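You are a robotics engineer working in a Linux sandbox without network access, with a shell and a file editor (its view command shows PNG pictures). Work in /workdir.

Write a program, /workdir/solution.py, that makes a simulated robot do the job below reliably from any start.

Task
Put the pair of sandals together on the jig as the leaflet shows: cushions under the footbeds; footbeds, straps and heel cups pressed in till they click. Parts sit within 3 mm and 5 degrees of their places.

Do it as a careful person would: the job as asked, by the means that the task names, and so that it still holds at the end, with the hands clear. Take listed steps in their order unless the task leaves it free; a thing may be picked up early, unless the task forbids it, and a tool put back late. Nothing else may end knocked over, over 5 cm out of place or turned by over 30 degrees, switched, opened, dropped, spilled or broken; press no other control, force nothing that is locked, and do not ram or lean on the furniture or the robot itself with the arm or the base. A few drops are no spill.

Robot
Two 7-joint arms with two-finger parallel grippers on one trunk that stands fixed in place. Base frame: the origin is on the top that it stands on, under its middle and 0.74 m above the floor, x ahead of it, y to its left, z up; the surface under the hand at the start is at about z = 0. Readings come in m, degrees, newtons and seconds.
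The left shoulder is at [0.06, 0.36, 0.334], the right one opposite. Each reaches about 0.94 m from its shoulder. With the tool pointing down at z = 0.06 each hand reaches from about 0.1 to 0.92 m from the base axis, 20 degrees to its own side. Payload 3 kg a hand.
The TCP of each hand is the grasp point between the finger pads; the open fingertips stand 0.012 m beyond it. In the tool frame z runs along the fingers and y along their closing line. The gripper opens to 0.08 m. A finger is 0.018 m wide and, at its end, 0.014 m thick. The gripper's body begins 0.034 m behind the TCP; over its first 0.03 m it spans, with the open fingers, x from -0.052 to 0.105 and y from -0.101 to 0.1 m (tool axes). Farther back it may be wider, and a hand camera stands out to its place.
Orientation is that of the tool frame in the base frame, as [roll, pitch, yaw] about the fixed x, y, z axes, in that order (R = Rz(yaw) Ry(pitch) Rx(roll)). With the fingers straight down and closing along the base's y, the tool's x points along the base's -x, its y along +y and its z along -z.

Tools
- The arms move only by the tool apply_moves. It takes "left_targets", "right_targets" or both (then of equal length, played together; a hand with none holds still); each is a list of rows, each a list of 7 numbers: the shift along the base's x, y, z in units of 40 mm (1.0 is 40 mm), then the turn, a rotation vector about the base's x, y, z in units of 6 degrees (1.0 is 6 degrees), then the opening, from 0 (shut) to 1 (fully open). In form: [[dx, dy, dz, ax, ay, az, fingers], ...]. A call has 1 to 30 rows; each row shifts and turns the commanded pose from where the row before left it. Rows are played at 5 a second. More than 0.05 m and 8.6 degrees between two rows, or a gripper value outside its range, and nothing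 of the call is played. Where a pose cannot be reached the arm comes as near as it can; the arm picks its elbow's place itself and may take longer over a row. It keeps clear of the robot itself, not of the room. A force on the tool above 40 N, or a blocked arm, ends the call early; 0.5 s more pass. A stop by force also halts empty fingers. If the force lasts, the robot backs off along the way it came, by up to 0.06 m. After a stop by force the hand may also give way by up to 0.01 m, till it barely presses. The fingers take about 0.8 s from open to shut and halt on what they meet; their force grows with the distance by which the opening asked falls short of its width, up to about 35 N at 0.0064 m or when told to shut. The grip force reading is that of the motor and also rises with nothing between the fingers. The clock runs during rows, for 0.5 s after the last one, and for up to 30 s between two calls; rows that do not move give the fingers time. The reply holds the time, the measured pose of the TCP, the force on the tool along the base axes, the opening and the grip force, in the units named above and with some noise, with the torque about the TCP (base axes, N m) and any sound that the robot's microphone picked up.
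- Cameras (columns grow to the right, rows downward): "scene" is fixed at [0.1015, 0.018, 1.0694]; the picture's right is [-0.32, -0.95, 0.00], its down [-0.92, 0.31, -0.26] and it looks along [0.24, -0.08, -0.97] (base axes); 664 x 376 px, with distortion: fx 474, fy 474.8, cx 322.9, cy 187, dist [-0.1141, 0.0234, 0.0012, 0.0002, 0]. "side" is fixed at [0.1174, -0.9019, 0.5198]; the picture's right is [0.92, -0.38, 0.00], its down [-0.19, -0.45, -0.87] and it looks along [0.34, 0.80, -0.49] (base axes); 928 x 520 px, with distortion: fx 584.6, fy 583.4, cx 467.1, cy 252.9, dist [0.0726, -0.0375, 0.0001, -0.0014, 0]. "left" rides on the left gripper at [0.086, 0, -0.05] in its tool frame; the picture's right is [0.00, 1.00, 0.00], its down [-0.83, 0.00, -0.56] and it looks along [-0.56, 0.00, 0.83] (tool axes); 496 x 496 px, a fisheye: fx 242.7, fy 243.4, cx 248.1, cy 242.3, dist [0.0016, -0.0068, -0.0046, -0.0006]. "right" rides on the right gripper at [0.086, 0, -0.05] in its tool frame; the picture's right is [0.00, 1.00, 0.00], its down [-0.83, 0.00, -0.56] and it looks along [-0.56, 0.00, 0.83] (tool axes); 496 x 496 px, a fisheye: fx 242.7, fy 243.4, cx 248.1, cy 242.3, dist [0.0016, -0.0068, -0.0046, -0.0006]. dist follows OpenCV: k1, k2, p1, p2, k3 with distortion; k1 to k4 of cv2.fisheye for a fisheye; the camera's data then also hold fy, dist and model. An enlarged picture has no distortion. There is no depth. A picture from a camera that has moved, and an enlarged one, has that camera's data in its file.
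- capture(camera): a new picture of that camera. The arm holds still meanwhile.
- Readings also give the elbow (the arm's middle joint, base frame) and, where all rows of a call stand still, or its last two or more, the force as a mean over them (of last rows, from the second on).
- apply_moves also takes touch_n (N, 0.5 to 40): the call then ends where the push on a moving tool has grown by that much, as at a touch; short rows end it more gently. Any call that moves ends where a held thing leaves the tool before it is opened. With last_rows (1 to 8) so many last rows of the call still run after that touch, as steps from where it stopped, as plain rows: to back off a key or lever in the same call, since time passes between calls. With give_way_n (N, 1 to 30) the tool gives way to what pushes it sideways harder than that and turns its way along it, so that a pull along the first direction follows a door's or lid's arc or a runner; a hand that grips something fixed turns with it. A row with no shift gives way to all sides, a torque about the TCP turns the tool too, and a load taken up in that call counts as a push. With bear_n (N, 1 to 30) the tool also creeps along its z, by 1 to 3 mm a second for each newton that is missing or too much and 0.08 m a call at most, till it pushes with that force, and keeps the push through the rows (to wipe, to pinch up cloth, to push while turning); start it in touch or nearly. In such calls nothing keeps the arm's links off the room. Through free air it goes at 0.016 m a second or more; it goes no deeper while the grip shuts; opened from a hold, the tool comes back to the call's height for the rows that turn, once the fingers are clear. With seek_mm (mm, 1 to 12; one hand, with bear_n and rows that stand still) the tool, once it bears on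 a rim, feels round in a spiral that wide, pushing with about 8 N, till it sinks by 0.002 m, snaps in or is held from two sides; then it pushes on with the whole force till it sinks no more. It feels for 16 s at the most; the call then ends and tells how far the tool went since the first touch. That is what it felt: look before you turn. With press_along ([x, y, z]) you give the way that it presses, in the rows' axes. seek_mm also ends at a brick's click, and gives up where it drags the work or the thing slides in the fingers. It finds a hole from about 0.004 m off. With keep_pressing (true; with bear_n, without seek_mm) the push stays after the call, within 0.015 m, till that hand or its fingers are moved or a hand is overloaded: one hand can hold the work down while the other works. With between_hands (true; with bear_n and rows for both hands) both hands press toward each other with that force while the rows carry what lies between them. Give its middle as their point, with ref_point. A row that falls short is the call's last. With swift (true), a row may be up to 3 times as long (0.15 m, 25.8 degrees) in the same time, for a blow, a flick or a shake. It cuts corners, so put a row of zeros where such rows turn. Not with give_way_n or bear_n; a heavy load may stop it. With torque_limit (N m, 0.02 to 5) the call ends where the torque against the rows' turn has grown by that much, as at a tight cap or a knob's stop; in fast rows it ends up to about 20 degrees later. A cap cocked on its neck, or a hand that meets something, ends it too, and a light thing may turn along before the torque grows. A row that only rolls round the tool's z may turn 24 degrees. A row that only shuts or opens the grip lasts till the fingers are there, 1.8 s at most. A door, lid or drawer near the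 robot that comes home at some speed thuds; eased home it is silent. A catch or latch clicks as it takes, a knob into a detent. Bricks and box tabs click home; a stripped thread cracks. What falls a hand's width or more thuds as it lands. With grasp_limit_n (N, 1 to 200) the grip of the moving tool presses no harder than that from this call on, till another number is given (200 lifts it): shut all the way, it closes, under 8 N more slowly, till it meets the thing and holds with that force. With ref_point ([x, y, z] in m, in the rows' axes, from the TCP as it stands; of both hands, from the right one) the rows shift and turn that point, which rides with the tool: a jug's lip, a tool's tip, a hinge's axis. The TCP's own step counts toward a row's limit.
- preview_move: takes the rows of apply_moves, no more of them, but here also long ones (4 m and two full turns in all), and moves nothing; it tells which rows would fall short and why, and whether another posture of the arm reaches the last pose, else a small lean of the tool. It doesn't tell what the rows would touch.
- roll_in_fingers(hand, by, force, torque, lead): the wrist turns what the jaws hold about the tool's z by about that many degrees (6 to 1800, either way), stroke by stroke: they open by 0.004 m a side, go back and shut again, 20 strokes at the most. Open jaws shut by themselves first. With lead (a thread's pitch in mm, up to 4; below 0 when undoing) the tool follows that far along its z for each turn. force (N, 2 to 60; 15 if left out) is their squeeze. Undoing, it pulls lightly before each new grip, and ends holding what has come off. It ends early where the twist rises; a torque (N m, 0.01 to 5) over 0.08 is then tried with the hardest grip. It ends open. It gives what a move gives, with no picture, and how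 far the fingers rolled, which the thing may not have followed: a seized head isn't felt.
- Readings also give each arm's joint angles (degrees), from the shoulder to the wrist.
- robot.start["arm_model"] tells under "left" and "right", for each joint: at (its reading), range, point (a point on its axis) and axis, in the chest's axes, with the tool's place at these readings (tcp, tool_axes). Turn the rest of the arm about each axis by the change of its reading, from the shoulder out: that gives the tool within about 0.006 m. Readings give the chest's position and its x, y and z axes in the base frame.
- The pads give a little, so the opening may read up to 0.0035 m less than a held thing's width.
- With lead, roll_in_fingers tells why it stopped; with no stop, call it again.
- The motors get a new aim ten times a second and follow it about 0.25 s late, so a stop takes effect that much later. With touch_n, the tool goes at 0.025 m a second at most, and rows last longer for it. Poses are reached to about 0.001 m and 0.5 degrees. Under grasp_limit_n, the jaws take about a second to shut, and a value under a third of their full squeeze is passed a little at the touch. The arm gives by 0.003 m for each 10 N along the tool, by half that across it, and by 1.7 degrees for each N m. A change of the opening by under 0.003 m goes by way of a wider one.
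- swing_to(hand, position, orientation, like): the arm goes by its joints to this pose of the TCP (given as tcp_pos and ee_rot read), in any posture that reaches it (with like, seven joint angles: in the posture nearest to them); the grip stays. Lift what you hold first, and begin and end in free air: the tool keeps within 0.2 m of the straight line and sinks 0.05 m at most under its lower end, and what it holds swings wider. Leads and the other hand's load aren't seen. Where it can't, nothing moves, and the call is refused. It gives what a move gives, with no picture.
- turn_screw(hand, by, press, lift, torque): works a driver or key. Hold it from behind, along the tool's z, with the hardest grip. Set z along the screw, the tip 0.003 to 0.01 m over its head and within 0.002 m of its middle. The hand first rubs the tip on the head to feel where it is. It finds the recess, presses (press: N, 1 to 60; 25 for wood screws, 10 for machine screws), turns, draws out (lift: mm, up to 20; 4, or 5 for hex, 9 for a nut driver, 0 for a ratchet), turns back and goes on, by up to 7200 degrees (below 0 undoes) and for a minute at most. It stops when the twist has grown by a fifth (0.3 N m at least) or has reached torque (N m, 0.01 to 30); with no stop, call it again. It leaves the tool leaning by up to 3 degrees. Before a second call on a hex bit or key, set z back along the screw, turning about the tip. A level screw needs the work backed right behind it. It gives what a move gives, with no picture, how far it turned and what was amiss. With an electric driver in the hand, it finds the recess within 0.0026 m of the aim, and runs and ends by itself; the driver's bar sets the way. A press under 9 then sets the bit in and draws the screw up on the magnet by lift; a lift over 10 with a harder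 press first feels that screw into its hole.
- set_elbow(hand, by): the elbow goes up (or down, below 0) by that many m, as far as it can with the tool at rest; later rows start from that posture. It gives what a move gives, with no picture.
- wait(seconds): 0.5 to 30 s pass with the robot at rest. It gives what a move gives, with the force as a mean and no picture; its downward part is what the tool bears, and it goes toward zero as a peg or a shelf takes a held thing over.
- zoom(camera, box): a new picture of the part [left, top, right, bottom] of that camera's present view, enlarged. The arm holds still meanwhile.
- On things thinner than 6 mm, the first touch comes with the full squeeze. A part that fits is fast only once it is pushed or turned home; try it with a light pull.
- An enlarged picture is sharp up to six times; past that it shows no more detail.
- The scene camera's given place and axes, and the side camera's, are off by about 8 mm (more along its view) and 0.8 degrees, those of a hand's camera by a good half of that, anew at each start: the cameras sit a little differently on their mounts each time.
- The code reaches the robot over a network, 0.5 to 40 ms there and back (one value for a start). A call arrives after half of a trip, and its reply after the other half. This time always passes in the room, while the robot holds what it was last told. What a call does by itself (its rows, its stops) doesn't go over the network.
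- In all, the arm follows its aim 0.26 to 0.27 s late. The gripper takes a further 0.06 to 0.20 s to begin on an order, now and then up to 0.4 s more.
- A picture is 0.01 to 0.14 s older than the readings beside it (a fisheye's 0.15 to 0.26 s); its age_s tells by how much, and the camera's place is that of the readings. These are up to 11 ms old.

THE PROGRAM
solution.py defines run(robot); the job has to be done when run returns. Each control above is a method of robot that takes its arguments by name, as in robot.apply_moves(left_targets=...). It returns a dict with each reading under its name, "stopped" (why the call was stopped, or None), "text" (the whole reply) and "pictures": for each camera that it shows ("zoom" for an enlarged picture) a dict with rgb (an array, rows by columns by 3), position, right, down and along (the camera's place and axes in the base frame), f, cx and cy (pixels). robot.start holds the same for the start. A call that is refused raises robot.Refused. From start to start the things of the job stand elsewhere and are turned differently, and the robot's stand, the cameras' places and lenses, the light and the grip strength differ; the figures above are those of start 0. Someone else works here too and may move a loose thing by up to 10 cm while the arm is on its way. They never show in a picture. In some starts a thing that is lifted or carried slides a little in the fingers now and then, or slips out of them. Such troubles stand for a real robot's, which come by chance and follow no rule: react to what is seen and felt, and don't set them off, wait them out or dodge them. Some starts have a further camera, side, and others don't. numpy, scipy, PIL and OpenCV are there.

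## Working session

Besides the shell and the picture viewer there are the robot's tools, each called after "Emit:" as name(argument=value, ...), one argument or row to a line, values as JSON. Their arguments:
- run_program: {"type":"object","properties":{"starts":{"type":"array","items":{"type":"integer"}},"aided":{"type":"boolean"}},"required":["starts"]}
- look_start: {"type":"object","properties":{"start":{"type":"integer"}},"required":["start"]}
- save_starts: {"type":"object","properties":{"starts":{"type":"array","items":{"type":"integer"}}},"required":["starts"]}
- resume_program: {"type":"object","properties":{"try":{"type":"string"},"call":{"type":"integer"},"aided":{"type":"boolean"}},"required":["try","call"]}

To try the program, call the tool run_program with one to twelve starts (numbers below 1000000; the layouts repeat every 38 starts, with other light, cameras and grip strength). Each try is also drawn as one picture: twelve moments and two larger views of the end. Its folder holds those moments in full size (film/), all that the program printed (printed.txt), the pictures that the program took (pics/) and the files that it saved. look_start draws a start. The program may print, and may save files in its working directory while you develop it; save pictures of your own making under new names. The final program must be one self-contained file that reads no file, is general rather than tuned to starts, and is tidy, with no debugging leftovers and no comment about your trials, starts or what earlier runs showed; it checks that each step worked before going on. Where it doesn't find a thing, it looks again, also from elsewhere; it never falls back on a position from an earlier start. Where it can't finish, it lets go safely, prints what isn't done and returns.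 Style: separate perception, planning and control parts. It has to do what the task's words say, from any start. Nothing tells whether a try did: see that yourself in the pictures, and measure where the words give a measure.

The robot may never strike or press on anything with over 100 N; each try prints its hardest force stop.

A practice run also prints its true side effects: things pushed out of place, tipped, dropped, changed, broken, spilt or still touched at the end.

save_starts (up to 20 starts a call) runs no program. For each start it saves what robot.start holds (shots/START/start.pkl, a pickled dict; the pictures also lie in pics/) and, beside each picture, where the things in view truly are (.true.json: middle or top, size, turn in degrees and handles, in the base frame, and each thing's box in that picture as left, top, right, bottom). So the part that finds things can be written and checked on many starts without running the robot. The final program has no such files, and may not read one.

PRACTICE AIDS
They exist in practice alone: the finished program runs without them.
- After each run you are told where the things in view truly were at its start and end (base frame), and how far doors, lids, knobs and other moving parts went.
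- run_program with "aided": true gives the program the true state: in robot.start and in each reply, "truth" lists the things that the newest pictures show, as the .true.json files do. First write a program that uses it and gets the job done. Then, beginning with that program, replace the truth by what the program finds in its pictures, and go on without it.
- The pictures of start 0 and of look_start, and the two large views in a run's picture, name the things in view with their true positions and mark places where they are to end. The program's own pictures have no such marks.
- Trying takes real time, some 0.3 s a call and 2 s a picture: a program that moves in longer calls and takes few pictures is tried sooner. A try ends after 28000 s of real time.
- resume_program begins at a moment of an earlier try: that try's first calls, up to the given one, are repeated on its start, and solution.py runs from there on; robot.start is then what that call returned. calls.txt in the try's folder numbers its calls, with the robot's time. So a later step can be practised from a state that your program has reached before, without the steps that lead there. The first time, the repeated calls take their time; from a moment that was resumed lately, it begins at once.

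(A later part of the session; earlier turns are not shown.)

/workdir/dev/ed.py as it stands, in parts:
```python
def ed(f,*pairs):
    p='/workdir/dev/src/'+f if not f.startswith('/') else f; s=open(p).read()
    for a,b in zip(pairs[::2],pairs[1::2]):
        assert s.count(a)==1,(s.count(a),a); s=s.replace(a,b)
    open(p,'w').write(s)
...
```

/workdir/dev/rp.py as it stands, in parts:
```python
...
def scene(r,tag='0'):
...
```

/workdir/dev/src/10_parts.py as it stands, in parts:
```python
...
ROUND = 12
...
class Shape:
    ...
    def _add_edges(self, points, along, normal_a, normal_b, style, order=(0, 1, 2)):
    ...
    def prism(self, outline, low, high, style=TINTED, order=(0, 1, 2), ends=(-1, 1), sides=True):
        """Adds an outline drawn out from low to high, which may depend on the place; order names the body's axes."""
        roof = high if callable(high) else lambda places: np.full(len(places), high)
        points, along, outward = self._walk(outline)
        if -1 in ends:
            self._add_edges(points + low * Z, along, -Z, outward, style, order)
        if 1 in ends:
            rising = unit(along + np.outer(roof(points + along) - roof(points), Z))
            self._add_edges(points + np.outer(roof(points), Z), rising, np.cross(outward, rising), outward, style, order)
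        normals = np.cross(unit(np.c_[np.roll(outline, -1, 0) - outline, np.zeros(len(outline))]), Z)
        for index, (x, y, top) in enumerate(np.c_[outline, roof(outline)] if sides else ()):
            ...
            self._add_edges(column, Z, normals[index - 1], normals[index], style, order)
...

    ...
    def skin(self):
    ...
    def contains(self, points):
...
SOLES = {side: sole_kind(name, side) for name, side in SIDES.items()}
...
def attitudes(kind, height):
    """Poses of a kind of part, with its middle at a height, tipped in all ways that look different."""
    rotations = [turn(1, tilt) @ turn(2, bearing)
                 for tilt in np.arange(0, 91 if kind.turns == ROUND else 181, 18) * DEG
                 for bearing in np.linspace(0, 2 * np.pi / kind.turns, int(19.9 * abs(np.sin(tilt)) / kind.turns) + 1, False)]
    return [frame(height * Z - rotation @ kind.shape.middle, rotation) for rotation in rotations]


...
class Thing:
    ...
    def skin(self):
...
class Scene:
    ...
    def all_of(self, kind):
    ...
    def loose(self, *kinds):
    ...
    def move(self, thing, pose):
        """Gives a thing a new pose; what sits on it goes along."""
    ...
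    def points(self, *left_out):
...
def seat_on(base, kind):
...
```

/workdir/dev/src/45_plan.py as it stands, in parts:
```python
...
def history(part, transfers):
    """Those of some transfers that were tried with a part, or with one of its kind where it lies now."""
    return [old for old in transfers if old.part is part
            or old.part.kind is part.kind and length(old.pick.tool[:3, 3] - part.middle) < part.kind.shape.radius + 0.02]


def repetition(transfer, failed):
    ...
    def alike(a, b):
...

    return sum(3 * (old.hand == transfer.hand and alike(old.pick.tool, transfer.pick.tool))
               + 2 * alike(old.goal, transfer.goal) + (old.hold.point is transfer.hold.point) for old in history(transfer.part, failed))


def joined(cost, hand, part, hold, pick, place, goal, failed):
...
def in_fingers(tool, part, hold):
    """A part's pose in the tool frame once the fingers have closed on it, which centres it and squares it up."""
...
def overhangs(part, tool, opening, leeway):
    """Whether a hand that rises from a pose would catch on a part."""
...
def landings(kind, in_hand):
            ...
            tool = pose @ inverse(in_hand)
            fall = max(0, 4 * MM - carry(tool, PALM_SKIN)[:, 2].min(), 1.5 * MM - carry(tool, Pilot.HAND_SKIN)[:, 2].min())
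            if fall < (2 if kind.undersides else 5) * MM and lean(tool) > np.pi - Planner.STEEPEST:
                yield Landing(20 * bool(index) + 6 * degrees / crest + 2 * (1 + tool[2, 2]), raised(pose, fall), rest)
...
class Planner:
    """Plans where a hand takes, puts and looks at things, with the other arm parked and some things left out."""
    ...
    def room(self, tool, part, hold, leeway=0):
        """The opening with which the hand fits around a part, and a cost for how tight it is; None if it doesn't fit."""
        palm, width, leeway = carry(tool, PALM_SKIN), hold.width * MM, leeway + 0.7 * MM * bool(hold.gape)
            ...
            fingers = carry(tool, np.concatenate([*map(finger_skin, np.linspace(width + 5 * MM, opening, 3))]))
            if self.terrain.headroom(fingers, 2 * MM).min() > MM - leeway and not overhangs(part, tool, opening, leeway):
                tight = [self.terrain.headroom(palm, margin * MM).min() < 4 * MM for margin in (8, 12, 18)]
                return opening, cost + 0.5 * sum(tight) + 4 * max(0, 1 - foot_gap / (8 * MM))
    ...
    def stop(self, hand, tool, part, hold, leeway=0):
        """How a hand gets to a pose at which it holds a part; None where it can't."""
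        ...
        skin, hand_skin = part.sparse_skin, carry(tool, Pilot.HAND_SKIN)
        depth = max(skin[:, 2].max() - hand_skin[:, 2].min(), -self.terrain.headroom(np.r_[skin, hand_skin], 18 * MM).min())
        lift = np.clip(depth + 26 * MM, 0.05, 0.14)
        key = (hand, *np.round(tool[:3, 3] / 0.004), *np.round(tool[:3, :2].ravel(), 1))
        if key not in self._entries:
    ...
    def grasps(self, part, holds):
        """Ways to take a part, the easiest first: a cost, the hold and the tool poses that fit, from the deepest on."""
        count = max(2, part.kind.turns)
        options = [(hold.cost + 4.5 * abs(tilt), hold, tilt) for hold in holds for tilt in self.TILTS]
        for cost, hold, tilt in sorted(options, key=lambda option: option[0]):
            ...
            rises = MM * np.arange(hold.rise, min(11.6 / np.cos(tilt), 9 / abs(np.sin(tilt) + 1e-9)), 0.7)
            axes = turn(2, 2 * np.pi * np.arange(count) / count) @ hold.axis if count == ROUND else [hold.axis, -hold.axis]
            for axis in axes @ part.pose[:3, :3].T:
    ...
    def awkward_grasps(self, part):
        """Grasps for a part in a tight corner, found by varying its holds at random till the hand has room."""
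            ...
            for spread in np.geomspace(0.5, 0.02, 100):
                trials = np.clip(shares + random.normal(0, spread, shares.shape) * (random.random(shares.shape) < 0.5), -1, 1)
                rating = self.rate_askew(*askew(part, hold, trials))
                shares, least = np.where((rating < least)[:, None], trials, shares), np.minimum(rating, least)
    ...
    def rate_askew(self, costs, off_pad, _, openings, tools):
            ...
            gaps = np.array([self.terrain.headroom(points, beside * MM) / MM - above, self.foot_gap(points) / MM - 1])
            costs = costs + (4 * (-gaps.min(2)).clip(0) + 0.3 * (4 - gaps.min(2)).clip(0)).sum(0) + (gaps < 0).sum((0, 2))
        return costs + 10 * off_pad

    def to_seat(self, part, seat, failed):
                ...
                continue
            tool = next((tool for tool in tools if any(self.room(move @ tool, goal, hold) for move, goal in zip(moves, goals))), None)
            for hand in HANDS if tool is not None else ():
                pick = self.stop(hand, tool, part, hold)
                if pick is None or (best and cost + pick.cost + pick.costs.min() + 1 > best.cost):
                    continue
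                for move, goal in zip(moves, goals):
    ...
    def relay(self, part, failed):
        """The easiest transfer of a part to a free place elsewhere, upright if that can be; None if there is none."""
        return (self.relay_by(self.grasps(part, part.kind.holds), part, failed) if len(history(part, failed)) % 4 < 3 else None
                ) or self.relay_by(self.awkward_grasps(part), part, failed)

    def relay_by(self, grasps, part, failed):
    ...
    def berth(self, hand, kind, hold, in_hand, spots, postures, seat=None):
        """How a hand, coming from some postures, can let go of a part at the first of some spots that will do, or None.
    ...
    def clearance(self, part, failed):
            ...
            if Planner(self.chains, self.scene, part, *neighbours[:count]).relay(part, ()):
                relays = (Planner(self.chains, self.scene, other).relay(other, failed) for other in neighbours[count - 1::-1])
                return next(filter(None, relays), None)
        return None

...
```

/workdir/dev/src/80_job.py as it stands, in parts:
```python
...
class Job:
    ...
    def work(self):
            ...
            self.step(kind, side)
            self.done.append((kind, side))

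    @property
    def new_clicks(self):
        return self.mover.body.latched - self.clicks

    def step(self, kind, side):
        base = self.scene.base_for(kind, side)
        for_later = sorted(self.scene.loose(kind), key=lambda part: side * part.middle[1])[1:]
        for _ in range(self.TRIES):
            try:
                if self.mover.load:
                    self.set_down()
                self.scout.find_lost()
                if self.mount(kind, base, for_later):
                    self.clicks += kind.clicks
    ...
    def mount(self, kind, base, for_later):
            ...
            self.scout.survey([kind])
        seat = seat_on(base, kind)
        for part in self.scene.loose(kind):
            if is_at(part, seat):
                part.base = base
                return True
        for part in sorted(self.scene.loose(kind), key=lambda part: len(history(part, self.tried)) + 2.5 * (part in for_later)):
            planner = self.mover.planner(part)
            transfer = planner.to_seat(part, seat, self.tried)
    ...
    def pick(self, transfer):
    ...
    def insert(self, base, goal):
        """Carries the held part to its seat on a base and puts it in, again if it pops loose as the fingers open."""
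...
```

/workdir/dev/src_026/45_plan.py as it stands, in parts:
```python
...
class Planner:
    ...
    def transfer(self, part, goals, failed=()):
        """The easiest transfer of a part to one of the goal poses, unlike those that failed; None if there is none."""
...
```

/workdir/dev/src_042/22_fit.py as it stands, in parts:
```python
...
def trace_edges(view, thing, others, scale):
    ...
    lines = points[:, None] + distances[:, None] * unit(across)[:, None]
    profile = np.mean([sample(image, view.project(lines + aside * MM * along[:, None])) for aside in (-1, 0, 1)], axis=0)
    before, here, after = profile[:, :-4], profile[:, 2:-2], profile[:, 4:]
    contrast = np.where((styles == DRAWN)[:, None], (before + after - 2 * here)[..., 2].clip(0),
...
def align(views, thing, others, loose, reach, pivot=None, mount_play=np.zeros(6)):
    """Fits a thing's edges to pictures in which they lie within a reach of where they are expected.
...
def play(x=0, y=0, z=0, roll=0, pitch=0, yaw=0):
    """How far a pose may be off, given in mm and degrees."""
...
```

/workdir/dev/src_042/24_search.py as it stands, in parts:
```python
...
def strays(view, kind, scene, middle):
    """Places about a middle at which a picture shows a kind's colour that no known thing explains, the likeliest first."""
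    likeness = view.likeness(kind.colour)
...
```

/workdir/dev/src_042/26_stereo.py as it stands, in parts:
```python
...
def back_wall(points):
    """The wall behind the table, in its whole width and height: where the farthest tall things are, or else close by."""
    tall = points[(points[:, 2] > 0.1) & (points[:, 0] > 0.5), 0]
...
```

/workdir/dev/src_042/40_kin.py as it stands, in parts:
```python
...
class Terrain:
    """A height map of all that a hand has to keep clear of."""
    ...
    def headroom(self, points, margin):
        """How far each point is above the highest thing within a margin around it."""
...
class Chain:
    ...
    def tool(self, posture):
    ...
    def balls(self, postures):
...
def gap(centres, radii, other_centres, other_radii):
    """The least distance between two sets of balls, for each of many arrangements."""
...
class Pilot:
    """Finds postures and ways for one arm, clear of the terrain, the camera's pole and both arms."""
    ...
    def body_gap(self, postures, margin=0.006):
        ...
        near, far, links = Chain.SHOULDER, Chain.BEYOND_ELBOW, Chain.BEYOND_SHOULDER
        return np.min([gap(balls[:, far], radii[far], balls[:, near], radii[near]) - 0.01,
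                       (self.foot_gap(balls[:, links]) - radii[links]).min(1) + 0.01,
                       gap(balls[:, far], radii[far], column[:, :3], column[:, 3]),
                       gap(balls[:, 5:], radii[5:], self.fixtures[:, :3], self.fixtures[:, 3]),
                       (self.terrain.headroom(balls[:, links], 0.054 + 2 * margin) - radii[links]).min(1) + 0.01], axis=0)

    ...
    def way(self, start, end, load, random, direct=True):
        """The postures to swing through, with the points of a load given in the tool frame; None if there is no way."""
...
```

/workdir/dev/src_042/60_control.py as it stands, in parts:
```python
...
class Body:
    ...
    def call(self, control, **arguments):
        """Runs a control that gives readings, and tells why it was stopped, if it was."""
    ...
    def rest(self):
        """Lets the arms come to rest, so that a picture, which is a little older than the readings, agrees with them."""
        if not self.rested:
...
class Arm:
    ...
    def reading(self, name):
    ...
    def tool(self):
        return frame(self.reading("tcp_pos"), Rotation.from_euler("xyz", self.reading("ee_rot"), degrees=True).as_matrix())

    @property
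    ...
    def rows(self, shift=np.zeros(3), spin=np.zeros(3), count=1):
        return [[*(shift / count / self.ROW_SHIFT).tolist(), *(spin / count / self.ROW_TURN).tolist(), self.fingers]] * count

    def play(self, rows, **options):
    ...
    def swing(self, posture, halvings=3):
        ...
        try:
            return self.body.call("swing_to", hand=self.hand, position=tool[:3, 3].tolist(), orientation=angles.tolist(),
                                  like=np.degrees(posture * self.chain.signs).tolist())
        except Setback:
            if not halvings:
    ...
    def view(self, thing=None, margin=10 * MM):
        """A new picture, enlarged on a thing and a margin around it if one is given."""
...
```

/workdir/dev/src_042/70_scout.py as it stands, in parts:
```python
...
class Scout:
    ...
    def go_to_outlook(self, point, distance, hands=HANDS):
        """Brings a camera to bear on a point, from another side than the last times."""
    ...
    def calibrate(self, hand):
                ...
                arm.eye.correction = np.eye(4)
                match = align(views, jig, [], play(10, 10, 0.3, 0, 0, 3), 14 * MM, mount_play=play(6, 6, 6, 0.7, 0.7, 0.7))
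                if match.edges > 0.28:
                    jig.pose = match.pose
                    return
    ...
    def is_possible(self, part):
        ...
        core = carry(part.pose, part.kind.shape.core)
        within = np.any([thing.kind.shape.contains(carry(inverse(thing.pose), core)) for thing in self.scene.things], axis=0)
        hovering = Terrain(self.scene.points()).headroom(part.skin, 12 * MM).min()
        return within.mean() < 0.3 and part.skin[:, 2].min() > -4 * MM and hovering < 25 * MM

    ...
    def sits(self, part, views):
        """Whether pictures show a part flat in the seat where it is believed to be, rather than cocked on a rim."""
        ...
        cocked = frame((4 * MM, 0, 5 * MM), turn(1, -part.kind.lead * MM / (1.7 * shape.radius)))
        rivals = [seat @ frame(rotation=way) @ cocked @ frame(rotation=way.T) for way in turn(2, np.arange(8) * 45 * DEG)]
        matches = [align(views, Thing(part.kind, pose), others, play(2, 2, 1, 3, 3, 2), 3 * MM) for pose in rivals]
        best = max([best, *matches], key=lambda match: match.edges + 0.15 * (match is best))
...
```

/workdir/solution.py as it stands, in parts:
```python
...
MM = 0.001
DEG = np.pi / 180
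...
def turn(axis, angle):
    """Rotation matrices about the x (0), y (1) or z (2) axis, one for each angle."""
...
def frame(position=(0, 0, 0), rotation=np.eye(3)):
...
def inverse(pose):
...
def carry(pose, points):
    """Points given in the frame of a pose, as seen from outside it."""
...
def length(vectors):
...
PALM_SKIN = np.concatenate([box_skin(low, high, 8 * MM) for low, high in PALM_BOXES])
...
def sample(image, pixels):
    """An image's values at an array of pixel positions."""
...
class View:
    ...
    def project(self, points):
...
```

```bash
cd /workdir/dev; cat > /tmp/e.py <<'EOF'
import sys; sys.path.insert(0,'/workdir/dev')
from ed import *
ed('80_job.py', '''            self.done.append((kind, side))

''', '''            self.done.append((kind, side))
        self.inspect()

    def inspect(self):
        """Looks whether both soles still sit on the jig."""
        for kind in SOLES.values():
            sole, views = self.scene.all_of(kind)[0], []
            for _ in range(2):
                self.scout.go_to_outlook(sole.middle, 0.3)
                views.append(self.mover.arm.view(sole))
            self.scene.move(sole, seat_on(sole.base, kind))
            if not self.scout.sits(sole, views):
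                self.doubts.append(f"the {kind.name} no longer sits right on the jig")

''',
'''        for part in sorted(self.scene.loose(kind), key=lambda part: len(history(part, self.tried)) + 2.5 * (part in for_later)):
''','''        reluctance = {part: len(history(part, self.tried)) + 2.5 * (part in for_later) for part in loose}
        for part in sorted(loose, key=reluctance.get):
''',
'''        seat = seat_on(base, kind)
        for part in self.scene.loose(kind):
''','''        seat, loose = seat_on(base, kind), self.scene.loose(kind)
        for part in loose:
''')
ed('10_parts.py', '''            self._add_edges(points + np.outer(roof(points), Z), rising, np.cross(outward, rising), outward, style, order)
''','''            rim = points + np.outer(roof(points), Z)
            self._add_edges(rim, rising, np.cross(outward, rising), outward, style, order)
''',
'''    rotations = [turn(1, tilt) @ turn(2, bearing)
                 for tilt in np.arange(0, 91 if kind.turns == ROUND else 181, 18) * DEG
                 for bearing in np.linspace(0, 2 * np.pi / kind.turns, int(19.9 * abs(np.sin(tilt)) / kind.turns) + 1, False)]
''','''    period = 2 * np.pi / kind.turns
    rotations = [turn(1, tilt) @ turn(2, bearing)
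                 for tilt in np.arange(0, 91 if kind.turns == ROUND else 181, 18) * DEG
                 for bearing in np.linspace(0, period, int(19.9 * abs(np.sin(tilt)) / kind.turns) + 1, endpoint=False)]
''')
ed('22_fit.py','''    profile = np.mean([sample(image, view.project(lines + aside * MM * along[:, None])) for aside in (-1, 0, 1)], axis=0)
''','''    profile = np.mean([sample(image, view.project(lines + aside * along[:, None])) for aside in (-MM, 0, MM)], axis=0)
''')
ed('24_search.py', '''"""Places about a middle at which a picture shows a kind's colour that no known thing explains, the likeliest first."""''',
 '''"""Places about a middle where a picture shows a kind's colour that nothing known explains, the best first."""''')
ed('26_stereo.py', '''"""The wall behind the table, in its whole width and height: where the farthest tall things are, or else close by."""''',
 '''"""The wall behind the table, in its whole width and height: at the farthest tall things, or else close by."""''')
ed('40_kin.py', '''        return np.min([gap(balls[:, far], radii[far], balls[:, near], radii[near]) - 0.01,
''','''        headroom = self.terrain.headroom(balls[:, links], 0.054 + 2 * margin)
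        return np.min([gap(balls[:, far], radii[far], balls[:, near], radii[near]) - 0.01,
''','''(self.terrain.headroom(balls[:, links], 0.054 + 2 * margin) - radii[links]).min(1) + 0.01], axis=0)''','''(headroom - radii[links]).min(1) + 0.01], axis=0)''')
ed('45_plan.py','''    return [old for old in transfers if old.part is part
            or old.part.kind is part.kind and length(old.pick.tool[:3, 3] - part.middle) < part.kind.shape.radius + 0.02]
''','''    near = part.kind.shape.radius + 0.02
    return [old for old in transfers
            if old.part is part or old.part.kind is part.kind and length(old.pick.tool[:3, 3] - part.middle) < near]
''',
'''               + 2 * alike(old.goal, transfer.goal) + (old.hold.point is transfer.hold.point) for old in history(transfer.part, failed))
''','''               + 2 * alike(old.goal, transfer.goal) + (old.hold.point is transfer.hold.point)
               for old in history(transfer.part, failed))
''',
'''            fall = max(0, 4 * MM - carry(tool, PALM_SKIN)[:, 2].min(), 1.5 * MM - carry(tool, Pilot.HAND_SKIN)[:, 2].min())
''','''            palm, hand = (carry(tool, skin)[:, 2].min() for skin in (PALM_SKIN, Pilot.HAND_SKIN))
            fall = max(0, 4 * MM - palm, 1.5 * MM - hand)
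''',
'''"""The opening with which the hand fits around a part, and a cost for how tight it is; None if it doesn't fit."""''',
'''"""The opening with which the hand fits around a part, and a cost for how tight that is, or None."""''',
'''            if self.terrain.headroom(fingers, 2 * MM).min() > MM - leeway and not overhangs(part, tool, opening, leeway):
''','''            is_clear = self.terrain.headroom(fingers, 2 * MM).min() > MM - leeway
            if is_clear and not overhangs(part, tool, opening, leeway):
''',
'''        depth = max(skin[:, 2].max() - hand_skin[:, 2].min(), -self.terrain.headroom(np.r_[skin, hand_skin], 18 * MM).min())
''','''        depth = max(skin[:, 2].max() - hand_skin[:, 2].min(),
                    -self.terrain.headroom(np.r_[skin, hand_skin], 18 * MM).min())
''',
'''        count = max(2, part.kind.turns)
        options = [(hold.cost''','''        bearings = turn(2, 2 * np.pi * np.arange(ROUND) / ROUND)
        options = [(hold.cost''',
'''axes = turn(2, 2 * np.pi * np.arange(count) / count) @ hold.axis if count == ROUND else [hold.axis, -hold.axis]''',
'''axes = bearings @ hold.axis if part.kind.turns == ROUND else [hold.axis, -hold.axis]''',
'''                trials = np.clip(shares + random.normal(0, spread, shares.shape) * (random.random(shares.shape) < 0.5), -1, 1)
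''','''                steps = random.normal(0, spread, shares.shape) * (random.random(shares.shape) < 0.5)
                trials = np.clip(shares + steps, -1, 1)
''',
'''            costs = costs + (4 * (-gaps.min(2)).clip(0) + 0.3 * (4 - gaps.min(2)).clip(0)).sum(0) + (gaps < 0).sum((0, 2))
''','''            least = gaps.min(2)
            costs = costs + (4 * (-least).clip(0) + 0.3 * (4 - least).clip(0)).sum(0) + (gaps < 0).sum((0, 2))
''',
'''            tool = next((tool for tool in tools if any(self.room(move @ tool, goal, hold) for move, goal in zip(moves, goals))), None)
''','''            tool = next((tool for tool in tools
                         if any(self.room(move @ tool, goal, hold) for move, goal in zip(moves, goals))), None)
''',
'''        return (self.relay_by(self.grasps(part, part.kind.holds), part, failed) if len(history(part, failed)) % 4 < 3 else None
                ) or self.relay_by(self.awkward_grasps(part), part, failed)
''','''        usual = self.grasps(part, part.kind.holds) if len(history(part, failed)) % 4 < 3 else ()
        return self.relay_by(usual, part, failed) or self.relay_by(self.awkward_grasps(part), part, failed)
''',
'''            pick = self.stop(hand, tool, part, hold)
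            if pick and (berth := self.berth(hand, part.kind, hold, in_fingers(tool, part, hold), spots, pick.postures)):
''','''            pick, in_hand = self.stop(hand, tool, part, hold), in_fingers(tool, part, hold)
            if pick and (berth := self.berth(hand, part.kind, hold, in_hand, spots, pick.postures)):
''',
'''                relays = (Planner(self.chains, self.scene, other).relay(other, failed) for other in neighbours[count - 1::-1])
''','''                relays = (Planner(self.chains, self.scene, other).relay(other, failed)
                          for other in neighbours[count - 1::-1])
''')
ed('60_control.py','''"""Lets the arms come to rest, so that a picture, which is a little older than the readings, agrees with them."""''',
'''"""Lets the arms come to rest, so that a picture agrees with the readings although it is a little older."""''',
'''        return frame(self.reading("tcp_pos"), Rotation.from_euler("xyz", self.reading("ee_rot"), degrees=True).as_matrix())
''','''        rotation = Rotation.from_euler("xyz", self.reading("ee_rot"), degrees=True)
        return frame(self.reading("tcp_pos"), rotation.as_matrix())
''',
'''        return [[*(shift / count / self.ROW_SHIFT).tolist(), *(spin / count / self.ROW_TURN).tolist(), self.fingers]] * count
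''','''        return [np.r_[shift / count / self.ROW_SHIFT, spin / count / self.ROW_TURN, self.fingers].tolist()] * count
''',
'''            return self.body.call("swing_to", hand=self.hand, position=tool[:3, 3].tolist(), orientation=angles.tolist(),
                                  like=np.degrees(posture * self.chain.signs).tolist())
''','''            return self.body.call("swing_to", hand=self.hand, position=tool[:3, 3].tolist(),
                                  orientation=angles.tolist(), like=np.degrees(posture * self.chain.signs).tolist())
''')
ed('70_scout.py','''                match = align(views, jig, [], play(10, 10, 0.3, 0, 0, 3), 14 * MM, mount_play=play(6, 6, 6, 0.7, 0.7, 0.7))
''','''                match = align(views, jig, [], play(10, 10, 0.3, 0, 0, 3), 14 * MM,
                              mount_play=play(6, 6, 6, 0.7, 0.7, 0.7))
''',
'''        within = np.any([thing.kind.shape.contains(carry(inverse(thing.pose), core)) for thing in self.scene.things], axis=0)
        hovering = Terrain(self.scene.points()).headroom(part.skin, 12 * MM).min()
        return within.mean() < 0.3 and''','''        within = [thing.kind.shape.contains(carry(inverse(thing.pose), core)) for thing in self.scene.things]
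        hovering = Terrain(self.scene.points()).headroom(part.skin, 12 * MM).min()
        return np.any(within, axis=0).mean() < 0.3 and''',
'''        rivals = [seat @ frame(rotation=way) @ cocked @ frame(rotation=way.T) for way in turn(2, np.arange(8) * 45 * DEG)]
''','''        ways = turn(2, np.arange(8) * 45 * DEG)
        rivals = [seat @ frame(rotation=way) @ cocked @ frame(rotation=way.T) for way in ways]
''')
EOF
python /tmp/e.py; awk 'length>120 {print FILENAME": "FNR": "length}' src/*.py
cat > build.sh <<'EOF'
#!/bin/bash
cd /workdir/dev
python - <<'PY'
import glob
open('../solution.py','w').write('\n\n\n'.join(open(f).read().strip('\n') for f in sorted(glob.glob('src/*.py')))+'\n')
PY
if [ "$1" != final ]; then (echo; cat hooks.py; for f in $1; do echo; cat $f; done) >> ../solution.py; fi
python -m py_compile ../solution.py; wc -l ../solution.py
EOF
./build.sh; cat t_plan.py | head -30; grep -n "^# =\{20\}" -A1 -B3 ../solution.py | head -80
```

```text
2399 ../solution.py
from rp import *
import time,sys
def scene_for(s):
    st=pickle.load(open(f'/workdir/shots/{s}/start.pkl','rb'))
    chains={h:Chain(st['arm_model'][h],st['chest position']) for h in HANDS}
    sc=Scene(); 
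    for t in truth(s):
        k=tkind(t['name']); p=tpose(t)
        if t['tilt']>5: p=frame((*t['centre'][:2],0),turn(2,t['yaw']*DEG))@rests(k)[1]
        sc.things.append(Thing(k,p))
    j=sc.all_of(JIG)[0].middle
    an=[t.middle[0] for t in sc.all_of(STRAPS[2])]
    x0=max(.535,max(an)+.04) if s!=25 else .5
    P=lattice(np.arange(x0,x0+.15,.003),j[1]+np.arange(-.21,.21,.003)); W=lattice([.76],np.arange(-1,.7,.003),[1.])
    sc.obstacles=np.r_[np.c_[P,(P[:,0]-x0)*1.73],W,lattice(np.arange(-.05,.08,.003),np.arange(-.04,.04,.003),[.1])]
    sc.bare=lattice(np.arange(.1,.66,.005),j[1]+np.arange(-.42,.42,.005),[0])
    return chains,sc
def desc(t):
    i=[h.point is t.hold.point and h.width==t.hold.width for h in t.part.kind.holds].index(True)
    return f"{t.hand[0]}{i or ''}{'~%d'%t.hold.gape if t.hold.gape else ''}{'/%d'%round(180-lean(t.pick.tool)/DEG) if t.pick.tool[2,2]>-.999 else ''}:{t.cost:.0f}"
def fetch(chains,sc,part,seat):
    o=[]
    for _ in range(6):
        P=Planner(chains,sc,part); t=P.to_seat(part,seat,())
        if t: return ''.join(o)+desc(t)
        t=P.relay(part,()) or P.clearance(part,())
        if not t: break
        b=Planner(chains,sc,t.part).berth(t.hand,t.part.kind,t.hold,in_fingers(t.pick.tool,t.part,t.hold),[carry(t.goal,t.part.kind.shape.middle)*(1,1,0)],t.pick.postures)
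        o.append(f"[{'' if t.part is part else t.part.kind.name+' '}{desc(t)}>{b.rest[0,3]:.2f},{b.rest[1,3]:.2f} L{lean(b.pose)/DEG:.0f}/{lean(b.rest)/DEG:.0f} T{180-lean(b.stop.tool)/DEG:.0f}]"); t.part.pose=b.rest
    return ''.join(o)+f'NONE[{part.kind.name} {part.middle[:2]}]'
23-HANDS = ("left", "right")
24-X, Y, Z = np.eye(3)
25-
26:# ======================================================================================================================
27-# Geometry
28:# ======================================================================================================================
29-
--
114-    return points[(np.isclose(points, low) | np.isclose(points, high)).any(1)]
115-
116-
117:# ======================================================================================================================
118-# Model of the hand, in the tool frame
119:# ======================================================================================================================
120-
--
149-    return np.concatenate([PALM_BOXES, one, np.sort(one * (1, -1, 1), axis=1)])
150-
151-
152:# ======================================================================================================================
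153-# Models of the parts, in mm: x points to the toes and z up from the surface that a part stands on
154:# ======================================================================================================================
155-
--
571-    return max(shift, angle * part.kind.shape.radius) < 3.5 * MM
572-
573-
574:# ======================================================================================================================
575-# Perception
576:# ======================================================================================================================
577-
--
959-    return ground[view.shows(ground) & (sample(likeness, view.project(ground)) > 0.4)]
960-
961-
962:# ======================================================================================================================
963-# Planning
964:# ======================================================================================================================
965-
--
1533-        return self.pilots[hand].rated_postures(frame((0.42, y, 0.5) - rotation @ CAMERA_MOUNT[:3, 3], rotation))
1534-
1535-
1536:# ======================================================================================================================
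1537-# Control
1538:# ======================================================================================================================
1539-
--
1758-        raise Setback(f"the {part.kind.name} slipped out of the fingers")
1759-
1760-
1761:# ======================================================================================================================
1762-# The job
1763:# ======================================================================================================================
1764-
```

```bash
cd /workdir/dev; tail -15 t_plan.py; timeout 500 python t_plan.py 1 25 36 2>&1 | tail -8
```

```text
        if t: return ''.join(o)+desc(t)
        t=P.relay(part,()) or P.clearance(part,())
        if not t: break
        b=Planner(chains,sc,t.part).berth(t.hand,t.part.kind,t.hold,in_fingers(t.pick.tool,t.part,t.hold),[carry(t.goal,t.part.kind.shape.middle)*(1,1,0)],t.pick.postures)
        o.append(f"[{'' if t.part is part else t.part.kind.name+' '}{desc(t)}>{b.rest[0,3]:.2f},{b.rest[1,3]:.2f} L{lean(b.pose)/DEG:.0f}/{lean(b.rest)/DEG:.0f} T{180-lean(b.stop.tool)/DEG:.0f}]"); t.part.pose=b.rest
    return ''.join(o)+f'NONE[{part.kind.name} {part.middle[:2]}]'
if __name__=='__main__':
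  for s in sys.argv[1:]:
    chains,sc=scene(s) if '_' in s else scene_for(int(s)); t0=time.time(); o=[]
    for kind,side in STEPS:
        base=sc.base_for(kind,side); seat=seat_on(base,kind); parts=sc.loose(kind)
        if not parts: o.append('.'); continue
        part=max(parts,key=lambda p:p.middle[1]); o.append(fetch(chains,sc,part,seat))
        part.pose=seat; part.base=base
    print(s,' '.join(o),round(time.time()-t0),flush=True)
1 l:1 r/14:3 l:3 l:2 r/23:4 r:3 l:2 r/14:4 l:2 r:2 l:2 r/14:5 l:2 r/14:6 [l/32:5>0.41,-0.02 L0/0 T32]l:4 . 21
25 l:1 r/40:6 l:1 [r~5/12:10>0.42,-0.60 L0/0 T12]r:2 [toe strap r4/32:11>0.42,-0.60 L0/0 T32][r~1/54:23>0.32,-0.00 L0/0 T54]l:3 r/14:3 l:2 r/28:5 [r16/23:11>0.32,0.08 L0/0 T23]l:2 r/14:3 l3/23:12 r/23:5 l:3 l:5 l1:9 . 49
36 [l:3>0.32,-0.03 L0/0 T0][r:2>0.36,-0.73 L0/0 T0]r1/50:11 r/23:6 r/46:7 l/23:5 r/14:3 r/28:5 r2/50:14 r/23:5 l3/28:10 r/32:7 l3/32:11 r/28:6 r3/46:14 r/23:7 r1/46:14 . 34
```

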